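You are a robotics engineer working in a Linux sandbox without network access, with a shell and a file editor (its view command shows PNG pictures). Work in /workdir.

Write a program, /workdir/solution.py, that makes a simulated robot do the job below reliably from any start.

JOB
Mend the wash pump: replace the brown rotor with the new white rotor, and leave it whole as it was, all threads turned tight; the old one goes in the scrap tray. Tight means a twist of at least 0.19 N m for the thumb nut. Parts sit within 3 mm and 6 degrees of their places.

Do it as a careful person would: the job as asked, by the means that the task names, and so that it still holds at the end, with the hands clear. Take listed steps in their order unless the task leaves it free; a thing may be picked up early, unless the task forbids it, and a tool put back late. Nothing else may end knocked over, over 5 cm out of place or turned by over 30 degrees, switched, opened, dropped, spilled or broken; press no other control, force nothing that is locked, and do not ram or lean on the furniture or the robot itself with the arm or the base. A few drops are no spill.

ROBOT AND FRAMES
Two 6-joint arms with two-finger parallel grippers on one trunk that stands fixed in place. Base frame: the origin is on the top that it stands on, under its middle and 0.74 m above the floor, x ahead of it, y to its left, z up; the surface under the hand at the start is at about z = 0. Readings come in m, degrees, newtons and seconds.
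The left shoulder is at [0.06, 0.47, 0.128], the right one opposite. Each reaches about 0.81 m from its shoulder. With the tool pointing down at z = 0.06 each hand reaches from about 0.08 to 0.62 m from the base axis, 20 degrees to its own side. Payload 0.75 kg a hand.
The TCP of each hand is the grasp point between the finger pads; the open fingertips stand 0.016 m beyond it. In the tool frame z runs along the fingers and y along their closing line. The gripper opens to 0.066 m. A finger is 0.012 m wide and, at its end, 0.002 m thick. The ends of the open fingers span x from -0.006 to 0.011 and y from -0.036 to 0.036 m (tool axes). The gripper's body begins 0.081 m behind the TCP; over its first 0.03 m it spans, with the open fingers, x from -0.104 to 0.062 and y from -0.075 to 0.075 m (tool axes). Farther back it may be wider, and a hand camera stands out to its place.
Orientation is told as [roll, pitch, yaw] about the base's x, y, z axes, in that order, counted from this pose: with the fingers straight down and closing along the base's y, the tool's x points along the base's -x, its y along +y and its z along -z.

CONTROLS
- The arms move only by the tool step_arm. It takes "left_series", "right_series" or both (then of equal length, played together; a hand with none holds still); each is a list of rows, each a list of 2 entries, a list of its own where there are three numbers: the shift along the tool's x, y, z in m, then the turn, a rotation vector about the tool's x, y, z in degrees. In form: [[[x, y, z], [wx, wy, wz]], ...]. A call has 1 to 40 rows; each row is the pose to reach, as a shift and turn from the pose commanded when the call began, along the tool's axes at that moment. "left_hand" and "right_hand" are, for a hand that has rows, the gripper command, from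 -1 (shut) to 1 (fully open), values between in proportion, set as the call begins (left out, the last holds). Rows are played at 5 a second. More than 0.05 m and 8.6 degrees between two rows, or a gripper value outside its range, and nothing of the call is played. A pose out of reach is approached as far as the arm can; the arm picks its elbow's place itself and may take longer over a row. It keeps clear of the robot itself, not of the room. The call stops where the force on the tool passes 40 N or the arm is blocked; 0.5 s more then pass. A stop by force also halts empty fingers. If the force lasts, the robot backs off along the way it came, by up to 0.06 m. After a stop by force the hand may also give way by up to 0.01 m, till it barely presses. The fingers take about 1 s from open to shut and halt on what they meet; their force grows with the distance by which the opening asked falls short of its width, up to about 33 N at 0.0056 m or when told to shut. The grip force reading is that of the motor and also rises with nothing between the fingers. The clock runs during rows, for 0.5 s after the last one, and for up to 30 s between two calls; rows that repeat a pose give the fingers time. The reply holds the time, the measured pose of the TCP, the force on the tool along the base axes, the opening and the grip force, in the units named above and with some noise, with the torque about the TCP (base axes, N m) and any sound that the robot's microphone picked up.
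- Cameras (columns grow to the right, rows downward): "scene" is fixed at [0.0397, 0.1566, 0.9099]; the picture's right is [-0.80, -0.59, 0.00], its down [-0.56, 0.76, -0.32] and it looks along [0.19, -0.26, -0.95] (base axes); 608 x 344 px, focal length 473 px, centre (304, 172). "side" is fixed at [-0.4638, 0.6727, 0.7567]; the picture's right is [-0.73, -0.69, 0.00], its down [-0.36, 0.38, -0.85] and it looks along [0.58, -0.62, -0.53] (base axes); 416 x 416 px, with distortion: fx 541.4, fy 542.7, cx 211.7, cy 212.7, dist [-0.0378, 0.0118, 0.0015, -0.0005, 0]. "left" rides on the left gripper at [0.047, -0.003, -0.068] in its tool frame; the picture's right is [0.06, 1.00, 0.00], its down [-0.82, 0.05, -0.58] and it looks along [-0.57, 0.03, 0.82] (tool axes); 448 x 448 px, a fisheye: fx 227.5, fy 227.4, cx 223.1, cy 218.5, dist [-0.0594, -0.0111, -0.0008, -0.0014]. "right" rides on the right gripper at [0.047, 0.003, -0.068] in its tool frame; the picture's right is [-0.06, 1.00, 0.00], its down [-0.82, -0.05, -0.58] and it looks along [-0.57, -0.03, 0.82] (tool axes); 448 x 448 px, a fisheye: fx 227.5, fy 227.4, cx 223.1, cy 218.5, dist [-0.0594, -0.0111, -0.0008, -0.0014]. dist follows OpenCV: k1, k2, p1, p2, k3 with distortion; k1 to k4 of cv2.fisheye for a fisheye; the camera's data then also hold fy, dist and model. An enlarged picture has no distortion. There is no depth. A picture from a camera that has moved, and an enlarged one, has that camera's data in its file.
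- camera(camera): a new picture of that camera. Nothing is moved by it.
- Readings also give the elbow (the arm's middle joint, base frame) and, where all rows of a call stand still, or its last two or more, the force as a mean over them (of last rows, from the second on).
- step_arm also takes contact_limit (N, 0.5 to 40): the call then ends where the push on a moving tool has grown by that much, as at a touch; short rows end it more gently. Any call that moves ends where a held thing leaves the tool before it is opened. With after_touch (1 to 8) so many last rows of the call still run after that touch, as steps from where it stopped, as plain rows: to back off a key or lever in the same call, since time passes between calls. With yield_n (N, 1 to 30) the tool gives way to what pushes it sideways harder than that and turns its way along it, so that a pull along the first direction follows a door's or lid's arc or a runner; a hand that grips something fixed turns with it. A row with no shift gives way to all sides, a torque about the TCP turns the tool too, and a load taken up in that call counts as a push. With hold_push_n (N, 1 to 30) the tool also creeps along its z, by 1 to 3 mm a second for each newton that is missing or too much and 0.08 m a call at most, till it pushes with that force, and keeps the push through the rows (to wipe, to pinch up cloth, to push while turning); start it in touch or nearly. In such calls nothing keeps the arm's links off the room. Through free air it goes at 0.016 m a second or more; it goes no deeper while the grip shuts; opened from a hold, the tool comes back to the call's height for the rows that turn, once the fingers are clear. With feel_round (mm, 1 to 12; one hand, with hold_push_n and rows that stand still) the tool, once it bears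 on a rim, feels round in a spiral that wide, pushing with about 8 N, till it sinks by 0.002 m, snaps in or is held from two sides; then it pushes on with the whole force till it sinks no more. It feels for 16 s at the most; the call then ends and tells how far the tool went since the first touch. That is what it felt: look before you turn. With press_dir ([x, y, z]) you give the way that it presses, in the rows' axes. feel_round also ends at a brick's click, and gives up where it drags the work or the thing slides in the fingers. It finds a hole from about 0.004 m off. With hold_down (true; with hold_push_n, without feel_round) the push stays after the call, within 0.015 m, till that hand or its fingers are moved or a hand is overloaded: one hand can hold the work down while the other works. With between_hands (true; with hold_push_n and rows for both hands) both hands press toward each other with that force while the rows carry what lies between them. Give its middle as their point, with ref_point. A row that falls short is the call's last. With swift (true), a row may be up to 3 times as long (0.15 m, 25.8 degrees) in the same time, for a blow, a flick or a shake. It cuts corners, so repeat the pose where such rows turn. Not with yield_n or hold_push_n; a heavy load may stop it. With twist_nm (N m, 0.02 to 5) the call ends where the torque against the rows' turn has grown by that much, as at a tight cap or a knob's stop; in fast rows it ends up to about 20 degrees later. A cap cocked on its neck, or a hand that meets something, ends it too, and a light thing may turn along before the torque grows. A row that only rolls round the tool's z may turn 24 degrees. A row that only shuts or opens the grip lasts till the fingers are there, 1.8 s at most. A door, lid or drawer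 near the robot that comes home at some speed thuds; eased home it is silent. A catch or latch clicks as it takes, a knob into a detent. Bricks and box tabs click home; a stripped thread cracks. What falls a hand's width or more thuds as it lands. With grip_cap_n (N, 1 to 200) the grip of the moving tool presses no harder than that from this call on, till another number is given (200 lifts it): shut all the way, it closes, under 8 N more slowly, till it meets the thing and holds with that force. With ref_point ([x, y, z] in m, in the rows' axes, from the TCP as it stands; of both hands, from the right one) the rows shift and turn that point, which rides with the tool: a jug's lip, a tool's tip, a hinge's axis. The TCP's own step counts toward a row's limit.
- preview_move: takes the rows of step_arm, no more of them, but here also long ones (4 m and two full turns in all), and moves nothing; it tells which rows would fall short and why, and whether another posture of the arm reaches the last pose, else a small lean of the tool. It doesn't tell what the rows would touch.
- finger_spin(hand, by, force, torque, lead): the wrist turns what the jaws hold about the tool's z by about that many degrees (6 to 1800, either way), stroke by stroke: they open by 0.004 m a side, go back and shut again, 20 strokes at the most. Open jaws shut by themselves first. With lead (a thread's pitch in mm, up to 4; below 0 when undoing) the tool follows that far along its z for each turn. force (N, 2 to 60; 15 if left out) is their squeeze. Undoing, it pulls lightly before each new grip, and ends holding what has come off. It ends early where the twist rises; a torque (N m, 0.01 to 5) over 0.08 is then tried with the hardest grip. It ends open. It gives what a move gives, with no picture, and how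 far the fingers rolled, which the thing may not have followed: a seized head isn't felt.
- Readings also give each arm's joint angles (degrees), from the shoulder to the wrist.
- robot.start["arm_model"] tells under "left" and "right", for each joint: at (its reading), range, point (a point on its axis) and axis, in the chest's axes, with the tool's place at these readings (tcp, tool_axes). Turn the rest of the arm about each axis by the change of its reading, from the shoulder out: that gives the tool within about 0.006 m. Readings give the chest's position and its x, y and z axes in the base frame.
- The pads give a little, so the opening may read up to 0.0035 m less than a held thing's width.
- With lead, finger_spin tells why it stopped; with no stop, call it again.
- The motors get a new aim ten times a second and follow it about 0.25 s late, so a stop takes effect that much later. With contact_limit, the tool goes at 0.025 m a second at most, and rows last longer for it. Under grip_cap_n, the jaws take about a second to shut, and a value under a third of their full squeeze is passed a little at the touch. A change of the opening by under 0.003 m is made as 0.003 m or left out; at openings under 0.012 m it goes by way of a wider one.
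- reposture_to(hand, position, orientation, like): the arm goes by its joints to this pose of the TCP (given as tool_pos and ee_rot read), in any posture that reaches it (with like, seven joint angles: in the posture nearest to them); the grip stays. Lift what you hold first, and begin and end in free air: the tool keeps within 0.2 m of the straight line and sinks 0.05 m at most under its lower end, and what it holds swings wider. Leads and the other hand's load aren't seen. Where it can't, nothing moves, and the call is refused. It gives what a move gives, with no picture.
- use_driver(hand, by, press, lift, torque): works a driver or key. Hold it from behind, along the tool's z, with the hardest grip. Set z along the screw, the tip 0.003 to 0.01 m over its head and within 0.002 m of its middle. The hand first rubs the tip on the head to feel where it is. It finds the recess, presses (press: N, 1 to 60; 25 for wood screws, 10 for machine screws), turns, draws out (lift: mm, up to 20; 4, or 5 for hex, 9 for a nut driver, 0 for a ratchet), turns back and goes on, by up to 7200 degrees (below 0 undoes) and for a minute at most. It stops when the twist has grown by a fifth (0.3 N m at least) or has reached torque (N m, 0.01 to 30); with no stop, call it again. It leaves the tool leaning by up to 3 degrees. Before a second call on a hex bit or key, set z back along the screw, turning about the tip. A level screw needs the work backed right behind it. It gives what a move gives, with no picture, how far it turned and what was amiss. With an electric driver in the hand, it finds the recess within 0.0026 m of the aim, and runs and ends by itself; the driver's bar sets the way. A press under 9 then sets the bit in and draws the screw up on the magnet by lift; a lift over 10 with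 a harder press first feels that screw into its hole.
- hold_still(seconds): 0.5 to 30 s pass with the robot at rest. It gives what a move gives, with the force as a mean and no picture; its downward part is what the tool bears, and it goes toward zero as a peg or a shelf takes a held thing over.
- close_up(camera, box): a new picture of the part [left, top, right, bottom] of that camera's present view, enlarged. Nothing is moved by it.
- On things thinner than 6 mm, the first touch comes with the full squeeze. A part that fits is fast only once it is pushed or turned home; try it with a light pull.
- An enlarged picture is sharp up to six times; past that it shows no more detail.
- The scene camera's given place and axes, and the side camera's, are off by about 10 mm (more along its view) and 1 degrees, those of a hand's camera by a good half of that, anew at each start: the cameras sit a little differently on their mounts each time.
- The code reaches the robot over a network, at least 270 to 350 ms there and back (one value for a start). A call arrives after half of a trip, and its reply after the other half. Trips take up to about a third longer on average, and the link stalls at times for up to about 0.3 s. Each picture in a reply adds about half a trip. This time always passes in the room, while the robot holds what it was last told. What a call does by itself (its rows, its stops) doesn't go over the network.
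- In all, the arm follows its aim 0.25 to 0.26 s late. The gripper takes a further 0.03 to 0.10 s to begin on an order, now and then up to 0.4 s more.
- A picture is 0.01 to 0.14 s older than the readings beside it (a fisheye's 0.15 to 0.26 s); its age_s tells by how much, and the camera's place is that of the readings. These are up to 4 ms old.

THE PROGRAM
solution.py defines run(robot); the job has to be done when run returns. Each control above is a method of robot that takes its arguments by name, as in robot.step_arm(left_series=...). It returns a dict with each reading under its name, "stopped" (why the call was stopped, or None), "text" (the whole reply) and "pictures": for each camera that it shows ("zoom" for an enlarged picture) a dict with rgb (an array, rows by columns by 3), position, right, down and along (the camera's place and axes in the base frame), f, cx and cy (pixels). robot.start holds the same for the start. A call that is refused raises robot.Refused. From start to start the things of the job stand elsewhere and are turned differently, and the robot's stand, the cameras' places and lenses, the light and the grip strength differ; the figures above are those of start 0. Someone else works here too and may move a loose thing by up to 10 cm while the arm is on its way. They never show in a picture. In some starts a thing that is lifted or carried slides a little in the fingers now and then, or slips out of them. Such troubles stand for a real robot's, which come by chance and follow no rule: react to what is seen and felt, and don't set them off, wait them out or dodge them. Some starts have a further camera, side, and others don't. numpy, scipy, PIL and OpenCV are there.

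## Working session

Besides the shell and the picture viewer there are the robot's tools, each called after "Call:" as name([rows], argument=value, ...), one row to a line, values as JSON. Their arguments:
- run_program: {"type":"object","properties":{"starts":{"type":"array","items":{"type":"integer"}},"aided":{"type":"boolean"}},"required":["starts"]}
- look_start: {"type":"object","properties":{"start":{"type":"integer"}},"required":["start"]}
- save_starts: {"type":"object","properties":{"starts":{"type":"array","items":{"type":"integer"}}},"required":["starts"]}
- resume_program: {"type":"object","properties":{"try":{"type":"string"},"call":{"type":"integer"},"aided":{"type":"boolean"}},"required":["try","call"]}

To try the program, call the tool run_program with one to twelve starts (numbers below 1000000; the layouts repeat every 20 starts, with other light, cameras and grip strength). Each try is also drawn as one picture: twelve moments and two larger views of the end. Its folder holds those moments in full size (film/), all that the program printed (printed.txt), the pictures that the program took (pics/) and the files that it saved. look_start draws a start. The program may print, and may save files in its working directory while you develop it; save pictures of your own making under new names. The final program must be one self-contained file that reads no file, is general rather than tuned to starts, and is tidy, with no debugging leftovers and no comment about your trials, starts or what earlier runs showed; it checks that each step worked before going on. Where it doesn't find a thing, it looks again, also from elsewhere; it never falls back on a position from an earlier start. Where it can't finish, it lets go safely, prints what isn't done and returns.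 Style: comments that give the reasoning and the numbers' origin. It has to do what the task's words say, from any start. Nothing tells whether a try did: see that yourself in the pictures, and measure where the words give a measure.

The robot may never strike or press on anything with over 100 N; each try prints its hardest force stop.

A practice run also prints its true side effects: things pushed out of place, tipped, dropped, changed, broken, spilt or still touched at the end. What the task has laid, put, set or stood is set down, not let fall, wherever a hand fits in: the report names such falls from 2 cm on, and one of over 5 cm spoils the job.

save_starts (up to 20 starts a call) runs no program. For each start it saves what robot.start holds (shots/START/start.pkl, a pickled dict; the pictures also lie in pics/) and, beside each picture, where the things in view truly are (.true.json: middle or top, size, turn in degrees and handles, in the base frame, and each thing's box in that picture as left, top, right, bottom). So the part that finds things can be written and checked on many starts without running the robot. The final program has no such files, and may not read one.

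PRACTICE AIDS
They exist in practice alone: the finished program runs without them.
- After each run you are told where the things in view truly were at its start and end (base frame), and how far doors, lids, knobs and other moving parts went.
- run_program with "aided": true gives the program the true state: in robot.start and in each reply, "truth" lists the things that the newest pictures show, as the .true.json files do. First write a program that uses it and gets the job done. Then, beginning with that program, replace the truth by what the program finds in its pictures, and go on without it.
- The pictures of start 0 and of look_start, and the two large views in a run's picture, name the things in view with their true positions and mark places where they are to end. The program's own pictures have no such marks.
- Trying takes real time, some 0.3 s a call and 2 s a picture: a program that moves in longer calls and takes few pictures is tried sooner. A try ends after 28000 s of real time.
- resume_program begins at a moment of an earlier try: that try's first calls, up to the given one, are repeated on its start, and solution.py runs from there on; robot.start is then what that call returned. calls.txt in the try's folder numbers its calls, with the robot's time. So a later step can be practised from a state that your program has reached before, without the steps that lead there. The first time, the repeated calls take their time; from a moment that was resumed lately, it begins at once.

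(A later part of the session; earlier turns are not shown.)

```bash
cd /workdir && cat src/50_bench.py src/60_job.py
```

```text
# ---------------------------------------------------------------------------
# What stands where on the bench.
# ---------------------------------------------------------------------------

CELL = 4.0
CORNER = np.array([-200.0, -560.0])
GRID = np.dstack([*np.meshgrid(CORNER[0] + CELL * np.arange(230), CORNER[1] + CELL * np.arange(281), indexing="ij"),
                  np.zeros((230, 281))])


def disc(radius):
    size = int(np.ceil(radius / CELL))
    return (np.hypot(*np.mgrid[-size:size + 1, -size:size + 1]) <= radius / CELL).astype(np.uint8)


def mean_within(image, radius):
    return cv2.filter2D(image, -1, disc(radius) / np.float32(disc(radius).sum()))


def plan_of(picture, tint, height):
    """Where a colour lies, as a plan of the bench, for things at that height."""
    values, seen = picture.read(picture.tint(tint), GRID + height * UP)
    return values * seen


def find_pump(picture):
    """The plate's pose from its colours alone: the red coil with the long yellow label beside it."""
    marks = [("yellow", [(-67, y, 8) for y in np.arange(-46, 47, 4.0)], 1),
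             ("yellow", [(-67, y, 8) for y in (-66, -60, 60, 66)] + [(-86, y, 0) for y in (-40, -20, 0, 20, 40)], -1),
             ("red", [(x, y, 42) for x in (-48, -42, -36) for y in (-18, -9, 0, 9, 18)], 1),
             ("red", [(x, y, 42) for x in (-58, -42) for y in (-27, 27)] + [(-62, 0, 42)], -1)]
    places = GRID[mean_within(plan_of(picture, "red", 42), 12) > 0.35] * (1, 1, 0)
    tints = {name: picture.tint(name) for name in ("yellow", "red")}
    yaws = np.arange(-180, 180, 3.0)
    if not len(places):
        return None
    places = places[np.argsort(np.hypot(places[:, 0] - 250, places[:, 1]))[:1500]]
    scores = np.ones((len(yaws), len(places)))
    for row, yaw in zip(scores, yaws):
        for name, points, sign in marks:
            values, seen = picture.read(tints[name], places[:, None] + (np.array(points) + (42, 0, 0)) @ turn([0, 0, yaw]).T)
            row *= (values * seen).mean(1) if sign > 0 else 1 - (values * seen).mean(1)
    if scores.max() < 0.25:
        return None
    first = np.unravel_index(np.argmax(scores), scores.shape)
    turned = (yaws - yaws[first[0]] + 180) % 360 - 180
    good = (scores > 0.85 * scores.max()) & (np.abs(turned)[:, None] < 15) & (np.linalg.norm(places - places[first[1]], axis=1) < 15)
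    rows, columns = np.nonzero(good)
    return upright(places[columns].mean(0), yaws[first[0]] + turned[rows].mean()) @ pose((42, 0, 0))


def find_tray(picture):
    """The middle of the tray's floor: the tray is the one large yellow thing, 150 x 110 mm."""
    yellow = cv2.morphologyEx((plan_of(picture, "yellow", 25) > 0.5).astype(np.uint8), cv2.MORPH_CLOSE, disc(10))
    for contour in cv2.findContours(yellow, cv2.RETR_EXTERNAL, cv2.CHAIN_APPROX_SIMPLE)[0]:
        (column, row), sides, _ = cv2.minAreaRect(contour)
        if np.abs(CELL * (np.sort(sides) + 1) - (110, 150)).max() < 25 and cv2.contourArea(contour) > 0.6 * np.prod(sides):
            return np.r_[CORNER + CELL * np.array([row, column]), 4.0]
    return None


def spots_like(picture, part):
    """Places where a patch of a part's colour and size stands out from what is round it, best first."""
    height, radius = 0.75 * part.height, max(part.solids[0][4], 12)
    plan = plan_of(picture, part.tint, height)
    inner, outer = mean_within(plan, radius), mean_within(plan, 2 * radius)
    scores = cv2.GaussianBlur(inner - outer, (0, 0), 0.7)
    peaks = (scores == cv2.dilate(scores, disc(2 * radius))) & (scores > 0.18)
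    return (GRID[peaks] + height * UP)[np.argsort(-scores[peaks])]


class Bench:
    """The things whose shapes are known, and a map of whatever else is in the way."""

    def __init__(self, things):
        self.things = things
        self.bare = np.zeros(GRID.shape[:2], bool)
        self.clutter, self.low = self.bare.copy(), self.bare.copy()
        self.heights = np.zeros(GRID.shape[:2])

    def known(self, ignore=()):
        return [thing for thing in self.things if thing.pose is not None and thing not in ignore]

    def hides(self, points, eye, ignore=(), margin=1.0):
        covered = np.zeros(len(points), bool)
        for thing in self.known(ignore):
            local = carry(inverse(thing.pose), np.vstack([eye, points]))
            solids = [(*spine, radius + margin, low, high) for *spine, radius, low, high in thing.solids]
            covered |= hidden(local[1:], local[0], solids)
        return covered

    def survey(self, picture, tool):
        """Map the part of a wide picture that lies clear of the fingers."""
        eye = picture.pose[:3, 3]
        slope = np.abs(cv2.GaussianBlur(picture.mixes[..., LIGHT], (0, 0), 0.8) - cv2.GaussianBlur(picture.mixes[..., LIGHT], (0, 0), 2.5))
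        plain, seen = picture.read(picture.tint("grey") * (slope < 0.06), GRID)
        rays = (GRID - eye) @ tool[:3, :3]
        seen &= (rays[..., 0] > -0.43 * rays[..., 2]) & (np.linalg.norm(GRID - eye, axis=-1) < 1.6 * eye[2])
        shown = ~self.hides(GRID[seen], eye, margin=5)
        self.bare[seen], self.clutter[seen] = shown & (plain[seen] > 0.5), shown & (plain[seen] <= 0.5)
        self.low[seen] = ~shown | (plan_of(picture, "yellow", 0)[seen] > 0.5)
        # Small things here are 30 mm high at most. A wide one is taken to rise from its edge as the leaflet does.
        solid = cv2.morphologyEx(cv2.morphologyEx(self.clutter.astype(np.uint8), cv2.MORPH_OPEN, np.ones((2, 2), np.uint8)),
                                 cv2.MORPH_CLOSE, disc(14))
        inside = CELL * cv2.distanceTransform((~(self.bare & (solid == 0)) & ~self.low).astype(np.uint8), cv2.DIST_L2, 3)
        self.heights = solid * np.clip(2 * inside, 30, 270)

    def room(self, arm, tool, width, ignore=(), load=None):
        """The least gap between a hand, with the points of its load, and everything else."""
        local = hand_points(width)
        points, pads = carry(tool, local), np.where(local[:, 2] < -55, 8.0, 0.0)
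        wrist = carry(tool, (0, 0, -170))
        forearm = np.linspace(wrist, np.r_[arm.shoulder[:2], wrist[2]], 40)[:24]
        points, pads = np.vstack([points, forearm]), np.r_[pads, np.full(len(forearm), 55.0)]
        if load is not None:
            points, pads = np.vstack([points, carry(tool, load)]), np.r_[pads, np.zeros(len(load))]
        cells = np.clip(np.rint((points[:, :2] - CORNER) / CELL).astype(int), 0, np.array(GRID.shape[:2]) - 1)
        gaps = points[:, 2] - self.heights[cells[:, 0], cells[:, 1]]
        for thing in self.known(ignore):
            near = np.linalg.norm(points[:, :2] - thing.pose[:2, 3], axis=1) < 160
            if near.any():
                gaps[near] = np.minimum(gaps[near], distances(carry(inverse(thing.pose), points[near]), thing.solids))
        return (gaps - pads).min()

    def free_places(self, part, near):
        """Places of bare bench with room for a part and the fingers, the nearest first."""
        taken = cv2.morphologyEx((~self.bare).astype(np.uint8), cv2.MORPH_OPEN, np.ones((2, 2), np.uint8))
        places = GRID[::4, ::4][CELL * cv2.distanceTransform(1 - taken, cv2.DIST_L2, 3)[::4, ::4] > part.span + 15]
        for thing in self.known([part]):
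            places = places[distances(carry(inverse(thing.pose), places + 5 * UP), thing.solids) > part.span + 35]
        return places[np.argsort(np.linalg.norm(places[:, :2] - near[:2], axis=1))]


# ---------------------------------------------------------------------------
# Looking and moving about.
# ---------------------------------------------------------------------------

SPINS = [0] + [sign * spin for spin in range(15, 181, 15) for sign in (1, -1)][:-1]
LEANS = (0, 12, 24, -12, 35, -24)
ROOM = 4.0   # the gap that is enough for a careful move; a quick one keeps four times that


def raised(tool, by):
    return shifted(tool, by * UP)


def box_about(place, half):
    return np.asarray(place) + half * np.array([[x, y, 0] for x in (-1, 1) for y in (-1, 1)])


class Crew:
    """Both arms and what they know of the bench. One arm works while the other waits at its side."""

    def __init__(self, robot):
        self.link = Link(robot)
        self.left, self.right = Arm(self.link, "left"), Arm(self.link, "right")
        self.plate, self.motor = Plate("plate"), Motor("motor")
        self.mast = Thing("mast", np.eye(4))
        self.mast.solids = [(0, 0, 0, 0, 52, 0, 60), (0, 0, 0, 0, 22, 60, 900)]
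        self.bench = Bench([self.plate, self.motor, self.mast])
        self.working = None

    # --- moving ---

    def room(self, arm, tool, width=None, ignore=(), loaded=True):
        load = carry(arm.held.grip, arm.held.skin()) if arm.held and loaded else None
        return self.bench.room(arm, tool, width or arm.width, [arm.held, *ignore], load)

    def choose(self, arm, tools, width=None, ignore=(), lift=0.0, enough=ROOM):
        """The first of some poses that is in reach and has room, or else the roomiest; and its room."""
        best, most = None, -np.inf
        for tool in tools:
            room = self.room(arm, tool, width, ignore, loaded=False)
            if room > most + 0.5 and arm.reaches(tool) and (not lift or arm.reaches(raised(tool, lift))):
                best, most = tool, room
                if room >= enough:
                    break
        return best, most

    def travel(self, arm, target):
        """Go up, across and down, no higher than needed. Round the mast the way leads nearer the shoulder."""
        def above(tool, height, nearer):
            tool = raised(tool, max(0.0, height - tool[2, 3]))
            inward = unit((arm.shoulder - tool[:3, 3]) * (1, 1, 0))
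            for step in range(nearer, 300, 20):
                if arm.reaches(shifted(tool, step * inward)):
                    return shifted(tool, step * inward)
            return tool

        def tightest(start, end):
            count = 2 + int(max(length(gap(end, start)[:3]) / 12, abs(arm.wound(end) - arm.wound(start)) / 8))
            return min(self.room(arm, arm.between(start, end, share)) for share in np.linspace(0, 1, count))

        start, best, most = arm.tool, None, -np.inf
        wanted = min(4 * ROOM, max(ROOM, min(self.room(arm, raised(tool, 60)) for tool in (start, target)) - 2))
        floor = max(start[2, 3], target[2, 3])
        for nearer, height in [(nearer, floor + extra) for nearer in (0, 60, 140) for extra in (0, 25, 50, 80, 120, 170)]:
            route = [above(start, height, 0), above(start, height, nearer), above(target, height, nearer), above(target, height, 0)]
            room = min(tightest(*leg) for leg in zip(route, route[1:]))
            if room > most + 1:
                best, most = route, room
            if room >= wanted:
                break
        if most < -ROOM:
            raise Trouble(f"the {arm.side} arm has no clear way")
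        route = [start] + best + [target]
        arm.move(*[end for before, end in zip(route, route[1:]) if length(gap(end, before)) > 2 or end is target])

    def rest_pose(self, arm):
        return pointing_down((arm.shoulder[0] + 240, arm.shoulder[1], 240))

    def use(self, arm):
        if self.working not in (None, arm):
            self.travel(self.working, self.rest_pose(self.working))
        self.working = arm
        if not arm.learnt:
            self.calibrate(arm)
        return arm

    def look_at(self, arm, place, height=150.0, aside=35.0, spin=0):
        """Bring the camera over a place: a little short of it, so that the sides of things show too."""
        def tools():
            for lean in LEANS:
                for offset in SPINS[:13] if lean else SPINS:
                    ahead = turn([0, 0, arm.outward(place) + spin + offset])
                    axes = ahead @ turn([0, -lean, 0]) @ FINGERS_DOWN
                    eye = place + ahead @ turn([0, -lean, 0]) @ (-aside, 0, height)
                    yield pose(eye - axes @ arm.mount()[:3, 3], axes)

        tool, room = self.choose(arm, tools(), enough=4 * ROOM)
        if room < 0:
            raise Trouble(f"the {arm.side} hand cannot get over a place to look at it")
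        if not arm.held:
            arm.fingers(66)
        self.travel(arm, tool)

    # --- looking ---

    def fit(self, arm, picture, thing, guess, slack, reach=0, depths=(0,)):
        """Fit a thing's outline, less what the fingers and the other things hide of it."""
        def outline(view):
            eye = inverse(view)[:3, 3]
            rows = thing.outline(eye)
            rows = rows[~behind_fingers(carry(arm.mount() @ view, np.vstack([eye, rows[:, :3]])), arm.width)]
            in_room = carry(guess, np.vstack([eye, rows[:, :3]]))
            return rows[~self.bench.hides(in_room[1:], in_room[0], ignore, 0.5)]

        ignore = [thing, self.plate] + [self.motor] * isinstance(thing, Stud)
        fit = best_fit(picture, outline, inverse(picture.pose) @ guess, slack, reach, depths, thing.rough)
        fit.pose = picture.pose @ thing.refined(picture, fit.view)
        return fit

    def sight(self, arm, thing, slack, reach=25, depths=(0,), least=0.5):
        """Look closely at a thing where it should be, and note where it is. Tells whether it is there."""
        picture = arm.picture(carry(thing.pose, thing.skin(5)))
        fit = self.fit(arm, picture, thing, thing.pose, slack, reach, depths)
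        if fit.share < least or fit.count < 15:
            return False
        thing.pose = fit.pose
        return True

    def see_plate(self, arm, guess=None):
        """Correct the arm's idea of its pose by the plate. Tells whether the plate was seen well."""
        guess = self.plate.pose if guess is None else guess
        picture = arm.picture(carry(guess, box_about((0, 0, 8), 78)))
        fit = self.fit(arm, picture, self.plate, guess, [15, 15, 15, 4, 4, 4], 60, (0, -10, 10, -20, 20))
        if fit.share < 0.6 or fit.count < 50:
            return False
        arm.learn(picture, self.plate, fit)
        return True

    def see_pump(self, arm):
        self.see_plate(arm)
        self.sight(arm, self.motor, [0.7, 0.7, 0.1, 0.05, 0.05, 0.8], 0)

    def survey(self, arm):
        picture = arm.picture()
        self.bench.survey(picture, arm.tool)
        return picture

    def scene_picture(self):
        data = self.link.call("camera", camera="scene")["pictures"]["scene"]
        return Picture(data, bench_grey(data["rgb"]))

    def wide_pictures(self):
        """Ever more views of the bench: the working hand's, the fixed camera's, then both hands' from on high."""
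        if self.working:
            yield self.survey(self.working)
            self.travel(self.working, self.rest_pose(self.working))
        yield self.scene_picture()
        for x, y in ((250, 200), (250, -200), (280, 20), (80, 230), (80, -230)):
            arm = self.left if y > 0 else self.right
            if self.plate.pose is not None:
                self.use(arm)
            elif self.working:
                self.travel(self.working, self.rest_pose(self.working))
            self.working = arm
            self.look_at(arm, np.array([x, y, 0.0]), 330, 0)
            yield self.survey(arm)

    def set_up(self):
        """Move the arms out of the fixed camera's view and find the pump, which fixes the frame."""
        for arm in (self.left, self.right):
            arm.fingers(66)
            arm.move(shifted(self.rest_pose(arm), max(0.0, arm.tool[2, 3] - 240) * UP), self.rest_pose(arm))
        for picture in self.wide_pictures():
            self.plate.pose = self.motor.pose = find_pump(picture)
            if self.plate.pose is not None:
                return
        raise Trouble("the pump is nowhere to be seen")

    def calibrate(self, arm):
        """Find where the camera sits on the hand, then learn the arm's errors from views of the plate."""
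        for turned in (0, 60, -60, 120):
            self.travel(arm, self.rest_pose(arm) @ upright((0, 0, 0), turned))
            picture = arm.picture(carry(arm.tool, [(x, y, TIP - 5) for x in (-15, 20) for y in (-50, 50)]))
            fit = best_fit(picture, lambda view: finger_outline(arm.width), inverse(arm.told_mount),
                           [8, 8, 8, 0.5, 0.5, 0.5], 60, (0, -8, 8, -16, 16))
            if fit.share > 0.75:
                arm.finger_mount = inverse(fit.view)
                break
        else:
            raise Trouble(f"the {arm.side} camera does not show the fingers")
        views = 0
        for height, aside, spin in ((290, 40, 0), (230, 110, 0), (240, 10, 70), (240, 10, -70), (300, 80, 40), (200, 40, 0)):
            if views < 4:
                self.look_at(arm, self.plate.pose[:3, 3], height, aside, spin)
                views += self.see_plate(arm, None if arm.learnt else find_pump(arm.picture()))
                if arm.learnt:
                    self.survey(arm)
        if views < 2:
            raise Trouble(f"the {arm.side} camera does not show the pump's plate")
        self.mast.pose = pose(np.mean([each.errors[8:11] for each in (self.left, self.right) if each.learnt], axis=0))
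```

```bash
cd /workdir && cat src/70_mend.py; cat dev/rig3.py dev/b.sh dev/tools.py dev/lp.py dev/track.py
```

```text
# ---------------------------------------------------------------------------
# The job.
# ---------------------------------------------------------------------------

STROKE = 270.0   # of the wrist's 350 degrees
PITCH = 1.0      # the studs are M6
NUT_DOWN = 90.0  # the height of a nut's foot on the housing


class Repair(Crew):

    def __init__(self, robot):
        super().__init__(robot)
        self.nuts = [Nut("first thumb nut"), Nut("second thumb nut")]
        self.housing, self.ring = Housing("housing"), Ring("diffuser ring")
        self.old_rotor, self.new_rotor = Rotor("brown rotor", "tan"), Rotor("white rotor", "white")
        self.bench.things += self.nuts + [self.housing, self.ring, self.old_rotor, self.new_rotor]
        self.tray = None
        for nut, stud in zip(self.nuts, STUDS):
            nut.stud = stud

    # --- finding parts ---

    def seat_of(self, part):
        return self.motor.pose @ pose((0, getattr(part, "stud", 0), part.seat))

    def on_pump(self, part):
        return np.abs(carry(inverse(self.plate.pose), part.middle)[:2]).max() < 70 and part.middle[2] > 45

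    def arm_for(self, part, place):
        if part is self.new_rotor:
            return min((self.left, self.right), key=lambda arm: length(arm.shoulder - place))
        return self.right if part is self.old_rotor else self.left

    def recheck(self, arm, part):
        if self.on_pump(part):
            self.see_pump(arm)
        return self.sight(arm, part, [4, 4, 3, 1, 1, 4], depths=(0, -5, 5))

    def identify(self, arm, part, place):
        """Whether the patch of colour near a place is the part; if so its pose is noted."""
        self.look_at(arm, place, 160)
        wide = arm.picture()
        spots = [spot for spot in spots_like(wide, part) if length(spot - place) < 45]
        if not spots:
            return False
        picture = arm.picture(box_about(spots[0], part.span + 18))
        guesses = [upright(spots[0] * (1, 1, 0), yaw) for yaw in (range(0, 360, 20) if part.symmetry == 360 else [0])]
        fits = [self.fit(arm, picture, part, guess, [8, 8, 4, 1, 1, 10], 50) for guess in guesses]
        fit = max(fits, key=lambda fit: fit.share)
        if fit.share < 0.55:
            return False
        part.pose = fit.pose
        self.bench.survey(wide, arm.tool)
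        return True

    def find(self, part):
        """Look for a part where it was last seen, then all over the bench. Gives the arm that is over it."""
        last = self.plate.pose[:3, 3] if part.pose is None else part.middle
        if part.pose is not None:
            arm = self.use(self.arm_for(part, last))
            self.look_at(arm, carry(part.pose, (0, 0, part.height)))
            if self.recheck(arm, part):
                if not self.on_pump(part):
                    self.survey(arm)
                return arm
            part.pose = None
        tried = []
        for picture in self.wide_pictures():
            spots = [spot for spot in spots_like(picture, part) if all(length(spot - old) > 20 for old in tried)]
            spots = [spot for spot in spots if not self.bench.hides(spot[None], picture.pose[:3, 3], [self.plate], 3)[0]]
            for spot in [spot for spot in spots if length(self.arm_for(part, spot).shoulder - spot) < 680][:3]:
                arm = self.use(self.arm_for(part, spot))
                tried.append(spot)
                if self.identify(arm, part, spot):
                    return arm
        raise Trouble(f"the {part.name} is nowhere to be seen")

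    # --- picking up and setting down ---

    def opening(self, part):
        return min(66.0, 2 * part.radius + 11)

    def poses_for(self, arm, part, goal, hold, exact):
        """The tool's poses that bring a part to a goal; unless exact, at any spin of the part."""
        if exact:
            return [goal @ hold]
        natural = arm.outward(goal[:3, 3]) - arm.wound(goal @ hold)
        return [goal @ upright((0, 0, 0), natural + spin) @ hold for spin in SPINS]

    def plan_hold(self, arm, part, goal):
        """How to take a part so that the hand has room both where it is and where it has to go."""
        best, most = None, -ROOM
        width, lift = self.opening(part), part.entry + 35
        natural = arm.outward(part.middle) - yaw_of(part.pose)
        spins = [0, 180, 30, -30, 150, -150, 90, -90] if part is self.housing else [natural + spin for spin in SPINS]
        for lean in LEANS:
            for spin in spins:
                hold = part.hold(lean, spin)
                room = self.choose(arm, [part.pose @ hold], width, [part], lift)[1]
                if goal is not None and room > most:
                    room = min(room, self.choose(arm, self.poses_for(arm, part, goal, hold, part.symmetry), width, [part], lift)[1])
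                if room > most + 0.5:
                    best, most = hold, room
                if most >= ROOM:
                    return best
        if best is None:
            raise Trouble(f"there is no room to take the {part.name}")
        return best

    def straddle(self, arm, part, hold):
        """Bring the open fingers round a part, with a last look on the way in case it has been moved."""
        over = part.height - part.waist + 14
        arm.fingers(self.opening(part))
        self.travel(arm, raised(part.pose @ hold, over))
        arm.settle(raised(part.pose @ hold, over), 1.5, 3)
        before = part.pose
        if not self.recheck(arm, part):
            raise Trouble(f"the {part.name} is no longer where it was")
        tool = shifted(before @ hold, part.pose[:3, 3] - before[:3, 3])
        tool = bridged(tool, np.r_[0, 0, 0, turn_vector(swing(-before[:3, 2], -UP))])
        arm.glide(tool)
        arm.settle(tool)
        return tool

    def grasp(self, arm, part):
        arm.fingers(0, part.squeeze)
        if abs(arm.width - 2 * part.radius + 0.8) > 2.5:
            raise Trouble(f"the fingers have not closed on the {part.name}")
        arm.held, part.grip = part, inverse(arm.tool) @ part.pose

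    def lift(self, arm, part):
        """Draw a part straight up till it is free of its guides, and see how it sits in the fingers."""
        start = arm.tool
        for height in (12, part.entry + 22) if self.on_pump(part) else (25,):
            arm.glide(raised(start, height))
            if arm.tool[2, 3] < start[2, 3] + height - 9:
                arm.glide(start)
                self.release(arm)
                raise Trouble(f"the {part.name} does not come free")
        self.feel(arm)

    def feel(self, arm):
        """Measure how the held part sits in the fingers, where it may have slid."""
        part = arm.held
        if not self.sight(arm, part, [2, 2, 4, 3, 3, 2], 40, (0, 6, 12)):
            return False
        part.grip = inverse(arm.tool) @ part.pose
        return True

    def release(self, arm):
        part, arm.held = arm.held, None
        arm.fingers(self.opening(part))
        arm.glide(raised(arm.tool, part.height - part.waist + 18), 30)

    def set_down(self, arm, tool):
        """Lower the held part to where the tool's pose puts it on a flat top, and let go."""
        part = arm.held
        goal = tool @ part.grip
        self.travel(arm, raised(tool, 35))
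        self.feel(arm)
        tool = goal @ inverse(part.grip)
        arm.move(raised(tool, 14), speed=60)
        arm.settle(raised(tool, 10), 2, 2)
        arm.glide(raised(tool, -4), 12)
        if part.pose[2, 3] > goal[2, 3] + 7:
            raise Trouble(f"something is in the way under the {part.name}")
        self.release(arm)

    def park(self, arm):
        """Stand the held part on bare bench between the pump and this arm's shoulder."""
        part, pump = arm.held, self.plate.pose[:3, 3]
        near = pump + 170 * unit((arm.shoulder + (150, 0, 0) - pump) * (1, 1, 0))
        for place in self.bench.free_places(part, near)[:60]:
            goal = upright(place, yaw_of(part.pose))
            tools = self.poses_for(arm, part, goal, inverse(part.grip), False)
            tools = [goal @ inverse(part.grip)] + ([] if part.symmetry else tools[:5])
            tool, room = self.choose(arm, tools, self.opening(part), lift=60)
            if room >= min(ROOM, part.waist - 4):
                return self.set_down(arm, tool)
        raise Trouble(f"there is no free place for the {part.name}")

    def seat(self, arm):
        """Lower the held part into the pump."""
        part = arm.held
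        options = self.poses_for(arm, part, self.seat_of(part), inverse(part.grip), part.symmetry)
        tool, room = self.choose(arm, options, self.opening(part), lift=part.entry + 35)
        if room < -ROOM:
            raise Trouble(f"the {part.name} cannot be put in as it is held")
        spin = yaw_of(inverse(self.seat_of(part)) @ tool @ part.grip)
        self.travel(arm, raised(tool, part.entry + 32))
        for attempt in range(6):
            arm.settle(raised(tool, part.entry + 32), 2, 3)
            if not self.feel(arm):
                raise Trouble(f"the {part.name} sits badly in the fingers")
            self.see_pump(arm)
            goal = self.seat_of(part) @ upright((0, 0, 0), spin)
            tool = goal @ inverse(part.grip)
            arm.glide(raised(tool, part.entry + 4))
            arm.settle(raised(tool, part.entry + 2.5), 0.3, 1.0, part.grip[:3, 3])
            arm.glide(raised(tool, part.entry - 7), 8)
            arm.shake_to(raised(tool, part.entry - 7))
            note("entered", part.name, gap(part.pose, goal))
            if part.pose[2, 3] < goal[2, 3] + part.entry - 3.5:
                arm.glide(raised(tool, -2.5), 12)
                arm.shake_to(raised(tool, -2.5))
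                self.feel(arm)
                note("seated", part.name, gap(part.pose, goal))
                if part.pose[2, 3] < goal[2, 3] + 2:
                    return self.release(arm)
            arm.glide(raised(tool, part.entry + 32))
        raise Trouble(f"the {part.name} does not go in")

    def scrap(self, arm):
        """Stand the held part in the middle of the tray."""
        part = arm.held
        for picture in self.wide_pictures():
            self.tray = find_tray(picture)
            if self.tray is not None:
                break
        else:
            raise Trouble("the scrap tray is nowhere to be seen")
        self.use(arm)
        tool, room = self.choose(arm, self.poses_for(arm, part, upright(self.tray), inverse(part.grip), False), lift=60)
        self.set_down(arm, tool)

    # --- the nuts ---

    def over_nut(self, arm, nut, spin):
        return self.straddle(arm, nut, nut.hold(0, arm.outward(nut.middle) + spin - yaw_of(nut.pose)))

    def recentre(self, arm, tool):
        miss = carry(tool, (0, 0, TIP)) - carry(arm.tool, (0, 0, TIP))
        if length(miss[:2]) > 1.2 or abs(miss[2]) > 2:
            arm.settle(tool)

    def unscrew(self, arm, nut):
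        """Turn a nut up till it is off its thread, and keep hold of it."""
        tool = self.over_nut(arm, nut, -STROKE / 2)
        rise, spare = PITCH * STROKE / 360, 0
        for stroke in range(16):
            arm.roll(STROKE, 0, 200 if stroke == 0 else nut.squeeze, rise)
            self.sight(arm, nut, [1, 1, 2, 0.3, 0.3, 1], 0)
            note("undo", nut.pose[:3, 3], arm.width)
            spare += nut.pose[2, 3] > nut.seat - 0.9
            if spare > 2:
                return self.grasp(arm, nut)
            arm.roll(-STROKE, self.opening(nut) - 2, wait=4)
            tool = raised(tool, nut.pose[2, 3] + nut.waist + TIP - tool[2, 3])
            self.recentre(arm, tool)
        raise Trouble(f"the {nut.name} does not come undone")

    def screw_down(self, arm, nut):
        tool = self.over_nut(arm, nut, STROKE / 2)
        rise = PITCH * STROKE / 360
        for stroke in range(14):
            yaw = arm.wound(arm.tool)
            stopped = arm.roll(-STROKE, 0, 15, -rise, twist_nm=0.15)
            turned = arm.wound(arm.tool) - yaw
            self.sight(arm, nut, [1, 1, 2, 0.3, 0.3, 1], 0)
            note("do up", stopped, turned, nut.pose[:3, 3], arm.reading("torque"), arm.reading("grip_force"))
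            if stopped:
                for force in (15, 15, 20, 25, 200, 200):
                    yaw = arm.wound(arm.tool)
                    arm.roll(-4, 0, force, pace=1)
                    self.link.call("hold_still", seconds=1.0)
                    note("  tight", force, arm.wound(arm.tool) - yaw, arm.wound(arm.aim) - arm.wound(arm.reported()), arm.reading("torque"), arm.reading("grip_force"))
                break
            arm.roll(STROKE, self.opening(nut) - 2, wait=4)
            tool = raised(tool, nut.pose[2, 3] + nut.waist + TIP - tool[2, 3])
            self.recentre(arm, tool)
        arm.fingers(self.opening(nut))
        arm.glide(raised(arm.tool, 30), 30)

    # --- the steps ---

    def back_off(self, arm):
        """After trouble: forget a part that is gone, and get the hand up into free air."""
        if arm.held and arm.width < 2 * arm.held.radius - 8:
            arm.held.pose, arm.held = None, None
        if not arm.held:
            arm.fingers(min(66, arm.width + 11))
        arm.glide(raised(arm.tool, 40), 30)

    def move_part(self, part, done, put, goal=lambda: None):
        """Bring a part somewhere, and look till it is seen to be there."""
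        for _ in range(8):
            try:
                arm = self.working
                if not (arm and arm.held):
                    arm = self.find(part)
                    if done(part):
                        return
                    if isinstance(part, Nut) and self.on_pump(part):
                        self.unscrew(arm, part)
                    else:
                        self.straddle(arm, part, self.plan_hold(arm, part, goal()))
                        self.grasp(arm, part)
                    self.lift(arm, part)
                put(arm)
            except Trouble as trouble:
                print(f"{trouble}; trying again")
                self.back_off(self.working)
        raise Trouble(f"the {part.name} could not be moved")

    def take_off(self, part):
        self.move_part(part, lambda part: not self.on_pump(part), self.park)

    def put_in(self, part):
        def seated(part):
            off = six_of(inverse(self.seat_of(part)) @ part.pose)
            note("check", part.name, off)
            return length(off[:2]) < 2 and off[2] < 2.5 and tilt_of(part.pose) < 3

        self.move_part(part, seated, self.seat, lambda: self.seat_of(part))

    def in_tray(self, part):
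        return self.tray is not None and length((part.middle - self.tray)[:2]) < 45

    def mend(self):
        self.set_up()
        for part in (self.housing, self.ring, self.old_rotor):
            part.pose = self.seat_of(part)
        for nut in self.nuts:
            nut.pose = raised(self.seat_of(nut), NUT_DOWN - nut.seat)
        arm = self.use(self.left)
        pump = self.plate.pose[:3, 3]
        self.look_at(arm, pump + 170 * unit((arm.shoulder + (150, 0, 0) - pump) * (1, 1, 0)), 330, 0)
        self.see_plate(arm)
        self.survey(arm)
        for part in self.nuts + [self.housing, self.ring]:
            self.take_off(part)
        self.move_part(self.old_rotor, self.in_tray, self.scrap)
        for part in [self.new_rotor, self.ring, self.housing]:
            self.put_in(part)
        for nut in self.nuts:
            self.put_in(nut)
            self.screw_down(self.left, nut)
        self.travel(self.left, self.rest_pose(self.left))


def run(robot):
    Repair(robot).mend()


# ---- development rig ----
import pickle,time,traceback
np.set_printoptions(precision=2,suppress=True,linewidth=200)
LOG=[]; FITS=[]
_call=Link.call
def _logged(self,name,**k):
    if not LOG: LOG.append(('start',{},self.robot.start))
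    r=_call(self,name,**k); LOG.append((name,k,dict(r)))
    if r.get('stopped'): note('STOP',name,r['stopped'])
    for l in r['text'].split('\n'):
        if 'sound' in l or 'heard' in l: note('SOUND',l)
    return r
Link.call=_logged
def note(*a): print(f'#{len(LOG)-1}',*[np.round(x,2) if isinstance(x,(float,np.floating)) else x for x in a])
_picture=Arm.picture
def _pic(self,points=None):
    p=_picture(self,points); p.n=len(LOG)-1; LOG[-1][2]['note']=dict(camera=p.pose,mount=self.mount(),width=self.width,side=self.side,grey=self.grey,fits=[]); return p
Arm.picture=_pic
_fit=Crew.fit
def _f(self,arm,picture,thing,guess,*a,**k):
    f=_fit(self,arm,picture,thing,guess,*a,**k)
    if hasattr(f,'rows'): LOG[picture.n][2]['note']['fits'].append(dict(name=thing.name,view=f.view,rows=f.rows,matched=f.matched,share=f.share,pose=f.pose,guess=guess,plate=self.plate.pose,held=arm.held is thing))
    return f
Crew.fit=_f
def _trace(cls,name):
    f=getattr(cls,name)
    def g(self,*a,**k):
        note(f't={self.link.readings["clock"]:.0f}',name,*[getattr(x,'name',getattr(x,'side','')) for x in a]); return f(self,*a,**k)
    setattr(cls,name,g)
for _n in TRACE: _trace(Repair,_n)
_init=Repair.__init__
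def _i(self,robot): _init(self,robot); JOB.append(self)
JOB=[]; Repair.__init__=_i
_run=run
def run(robot):
    t=time.time()
    try: _run(robot)
    finally:
        print('real',round(time.time()-t),'cpu',round(time.process_time()))
        b=JOB[0].bench; LOG[0][2]['bench']=dict(bare=b.bare,clutter=b.clutter,heights=b.heights)
        pickle.dump(LOG,open('log.pkl','wb'))
cd /workdir; (cat src/*.py; echo "TRACE='calibrate move_part identify straddle lift set_down seat back_off'.split()"; cat dev/rig3.py $1) > solution.py; python -c "import ast;ast.parse(open('solution.py').read())"
import json,glob,os,sys,pickle
for f in sorted(glob.glob('/workdir/src/*.py')): exec(compile(open(f).read(),f,'exec'))
np.set_printoptions(precision=2,suppress=True,linewidth=200)
def rundir(run): return glob.glob(f'/workdir/runs/{int(run):03d}_*')[0] if not str(run).startswith('/') else run
def raw(run,n):
    f=glob.glob(f'{rundir(run)}/pics/{n}*.png')[0][:-4]
    d=json.load(open(f+'.json')); d={k:(np.array(v) if isinstance(v,list) else v) for k,v in d.items()}
    d['rgb']=cv2.imread(f+'.png')[:,:,::-1].copy(); return d
def load(run,n,cam='left'): return Picture(raw(run,n),bench_grey(raw(run,'000_'+cam)['rgb']))
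def draw(pic,fits=(),k=1,tag='',outl=()):
    im=np.clip(np.sqrt(np.maximum(pic.rgb,0))*170,0,255).astype(np.uint8)[:,:,::-1]; im=cv2.resize(im,None,fx=k,fy=k,interpolation=cv2.INTER_CUBIC)
    def dot(u,c): 
        if np.abs(u).max()<1e4: cv2.circle(im,tuple(np.rint(((u+0.5)*k-0.5)*16).astype(int)),14,c,-1,cv2.LINE_AA,4)
    for f in fits:
        if not hasattr(f,'rows'): continue
        for u,m in zip(pic.pixels(carry(f.view,f.rows[:,:3])),f.matched): dot(u,(0,255,0) if m else (0,0,255))
    for v,P in outl:
        for u in pic.pixels(carry(v,np.array(P)[:,:3])): dot(u,(255,255,0))
    cv2.putText(im,str(tag),(3,14),0,0.5,(0,255,255),1); return im
def sheet(I,cols=4,out='/workdir/pics/m.png'):
    H=max(i.shape[0] for i in I); W=max(i.shape[1] for i in I)
    I=[np.pad(i,((0,H-i.shape[0]),(0,W-i.shape[1]),(0,0))) for i in I]
    while len(I)%cols: I.append(I[0]*0)
    cv2.imwrite(out,np.vstack([np.hstack(I[i:i+cols]) for i in range(0,len(I),cols)]))
def six(T): return np.r_[T[:3,3],turn_vector(T)]
def getlog(run): return pickle.load(open(rundir(run)+'/log.pkl','rb'))
def logpic(LOG,n,cam='left'):
    r=LOG[n][2]['pictures']; d=r.get('zoom') or r.get(cam) or list(r.values())[0]
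    return Picture(d,bench_grey(LOG[0][2]['pictures'][cam]['rgb']))
def notepic(LOG,n):
    note=LOG[n][2]['note']; p=logpic(LOG,n,note['side']); p.camera=note['camera']; p.note=note; p.n=n; return p
def rect(p,c,z,half=36,k=11):
    g=np.arange(-half*k,half*k)/k; X,Y=np.meshgrid(g,g)
    P=np.stack([c[0]-Y,c[1]-X,0*X+z],-1); u=p.pixels(carry(inverse(p.camera),P.reshape(-1,3))).reshape(X.shape+(2,))
    im=np.clip(np.sqrt(np.maximum(p.sample(p.rgb,u),0))*170,0,255).astype(np.uint8)[:,:,::-1].copy()
    for r in range(5,half+1,5):
        for a in range(0,360,90):
            cv2.ellipse(im,(half*k,half*k),(r*k,r*k),0,a-4,a+4,(0,255,0),1)
    cv2.putText(im,f'{p.n} z{z}',(3,14),0,0.5,(0,255,255),1); return im
from scipy.optimize import least_squares
def fitcirc(pics,c,r,z,inner,mix=0,step=0.05,solids=(),side=0,span=90,fixz=False,tag='',fixc=False):
    x=np.array([c[0],c[1],r,z],float); x0=x.copy()
    for spread in (6,4,2.5,1.5):
        obs=[]
        for p in pics:
            eye=p.camera[:3,3]-[x[0],x[1],0]
            rows=circle(np.array([0,0,x[3]]),x[2],inner,mix,step,90,None if not side else side*eye,span)
            rows=rows[~hidden(rows[:,:3],eye,solids)]
            if len(rows)<5: continue
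            v=inverse(p.camera)@pose((x[0],x[1],0)); u,nn=in_picture(p,rows,v); ok=p.inside(u,4)
            if ok.sum()<5: continue
            g,f=nearest_edges(p,rows[ok],u[ok],nn[ok],spread)
            obs.append((p,unit(rows[ok][f][:,:3]*[1,1,0]),(u[ok]+g[:,None]*nn[ok])[f],nn[ok][f]))
        def res(y): return np.concatenate([((p.pixels(carry(inverse(p.camera),d*y[2]+[y[0],y[1],y[3]]))-t)*nn).sum(1) for p,d,t,nn in obs]+[[1000*fixz*(y[3]-z)],1000*fixc*(y[:2]-x0[:2])])
        s=least_squares(res,x,loss='cauchy',f_scale=max(0.7,spread/2)); x=s.x
    print(f'{tag:22s} c {x[:2]} r {x[2]:.2f} z {x[3]:.2f}  n {len(s.fun)} med {np.median(np.abs(s.fun)):.2f}'); return x
exec(open('/workdir/dev/tools.py').read())
LOG=getlog(sys.argv[1]); cols=int(sys.argv[2]); size=int(sys.argv[3]); I=[]
for n in sys.argv[4:]:
    p=logpic(LOG,int(n)); I.append(draw(p,k=size/max(p.size),tag=n))
sheet(I,cols)
exec(open('/workdir/dev/tools.py').read())
LOG=getlog(sys.argv[1]); last={}
for n,(name,k,r) in enumerate(LOG):
    t=r.get('truth')
    if not t: continue
    T=t['things'] if isinstance(t,dict) else t; cnt={}
    for x in T:
        if 'centre' not in x: continue
        c=1000*np.array(x['centre']); key=x['name']
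        prev=last.setdefault(key,[])
        if not any(np.linalg.norm(c-p)<3 for p in prev[-2 if key=='thumb nut' else -1:]):
            prev.append(c)
            if n: print(n,r.get('clock'),key,c,x['yaw'],x['tilt'],'| tool',1000*np.array(r.get('left_tool_pos',[0,0,0])))
```

Call:
run_program(starts=[1], aided=true)

```text
start 1: the program crashed; ended at 1757 s after 653 calls; force stops 0; side effects: none; picture: runs/013_start1/film.png
truly, at the start (base frame, m): pump motor middle [0.206, 0.03, 0.055], turned -90.0 degrees; white rotor middle [0.155, -0.1, 0.023], turned -164.0 degrees; diffuser ring middle [0.22, 0.03, 0.071], turned -90.0 degrees; pump housing middle [0.236, 0.03, 0.086], turned -90.0 degrees; thumb nut middle [0.22, 0.082, 0.097], turned -90.0 degrees; thumb nut middle [0.22, -0.022, 0.097], turned -90.0 degrees; brown rotor middle [0.22, 0.03, 0.055], turned -90.0 degrees; scrap top [0.335, -0.171, 0.004], turned -96.0 degrees; scrap tray middle [0.335, -0.171, 0.015], turned -96.0 degrees; leaflet middle [0.594, -0.086, 0.133], turned -83.0 degrees
truly, at the end (base frame, m): pump motor middle [0.206, 0.029, 0.055], turned -90.0 degrees; white rotor middle [0.155, -0.1, 0.023], turned -164.0 degrees; diffuser ring middle [0.242, 0.262, 0.013], turned -87.0 degrees; pump housing middle [0.369, 0.283, 0.028], turned -90.0 degrees; thumb nut middle [0.213, 0.197, 0.007], turned 80.0 degrees; thumb nut middle [0.277, 0.2, 0.007], turned 79.0 degrees; brown rotor middle [0.344, -0.159, 0.027], turned -117.0 degrees; scrap top [0.335, -0.171, 0.004], turned -96.0 degrees; scrap tray middle [0.335, -0.171, 0.015], turned -96.0 degrees; leaflet middle [0.548, 0.201, 0.133], turned -126.0 degrees
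n; trying again
#509 t=1401 back_off right
#514 t=1412 identify right brown rotor 
#517 t=1417 identify right brown rotor 
#519 t=1422 identify right brown rotor 
#527 t=1444 identify right brown rotor 
#538 t=1472 identify right brown rotor 
#547 t=1501 identify right brown rotor 
#549 t=1506 identify right brown rotor 
#553 t=1514 identify right brown rotor 
#556 t=1521 identify right brown rotor 
the brown rotor is nowhere to be seen; trying again
#558 t=1524 back_off right
#560 t=1527 identify right brown rotor 
#562 t=1531 identify right brown rotor 
#567 t=1542 identify right brown rotor 
#570 t=1548 identify right brown rotor 
#572 t=1553 identify right brown rotor 
#580 t=1574 identify right brown rotor 
#583 t=1579 identify right brown rotor 
#585 t=1584 identify right brown rotor 
#597 t=1616 identify right brown rotor 
#601 t=1625 identify right brown rotor 
#603 t=1631 identify right brown rotor 
the brown rotor is nowhere to be seen; trying again
#605 t=1634 back_off right
#610 t=1645 identify right brown rotor 
#613 t=1651 identify right brown rotor 
#615 t=1656 identify right brown rotor 
#623 t=1677 identify right brown rotor 
#634 t=1705 identify right brown rotor 
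#642 t=1733 identify right brown rotor 
#646 t=1742 identify right brown rotor 
#648 t=1748 identify right brown rotor 
#650 t=1751 identify right brown rotor 
the brown rotor is nowhere to be seen; trying again
#652 t=1754 back_off right
real 1233 cpu 97
Traceback (most recent call last):
  File "solution.py", line 1591, in run
    try: _run(robot)
         ~~~~^^^^^^^
  File "solution.py", line 1551, in run
    Repair(robot).mend()
    ~~~~~~~~~~~~~~~~~~^^
  File "solution.py", line 1541, in mend
    self.move_part(self.old_rotor, self.in_tray, self.scrap)
    ~~~~~~~~~~~~~~^^^^^^^^^^^^^^^^^^^^^^^^^^^^^^^^^^^^^^^^^^
  File "solution.py", line 1582, in g
    note(f't={self.link.readings["clock"]:.0f}',name,*[getattr(x,'name',getattr(x,'side','')) for x in a]); return f(self,*a,**k)
                                                                                                                   ~^^^^^^^^^^^^^
  File "solution.py", line 1512, in move_part
    raise Trouble(f"the {part.name} could not be moved")
<run_path>.Trouble: the brown rotor could not be moved
```

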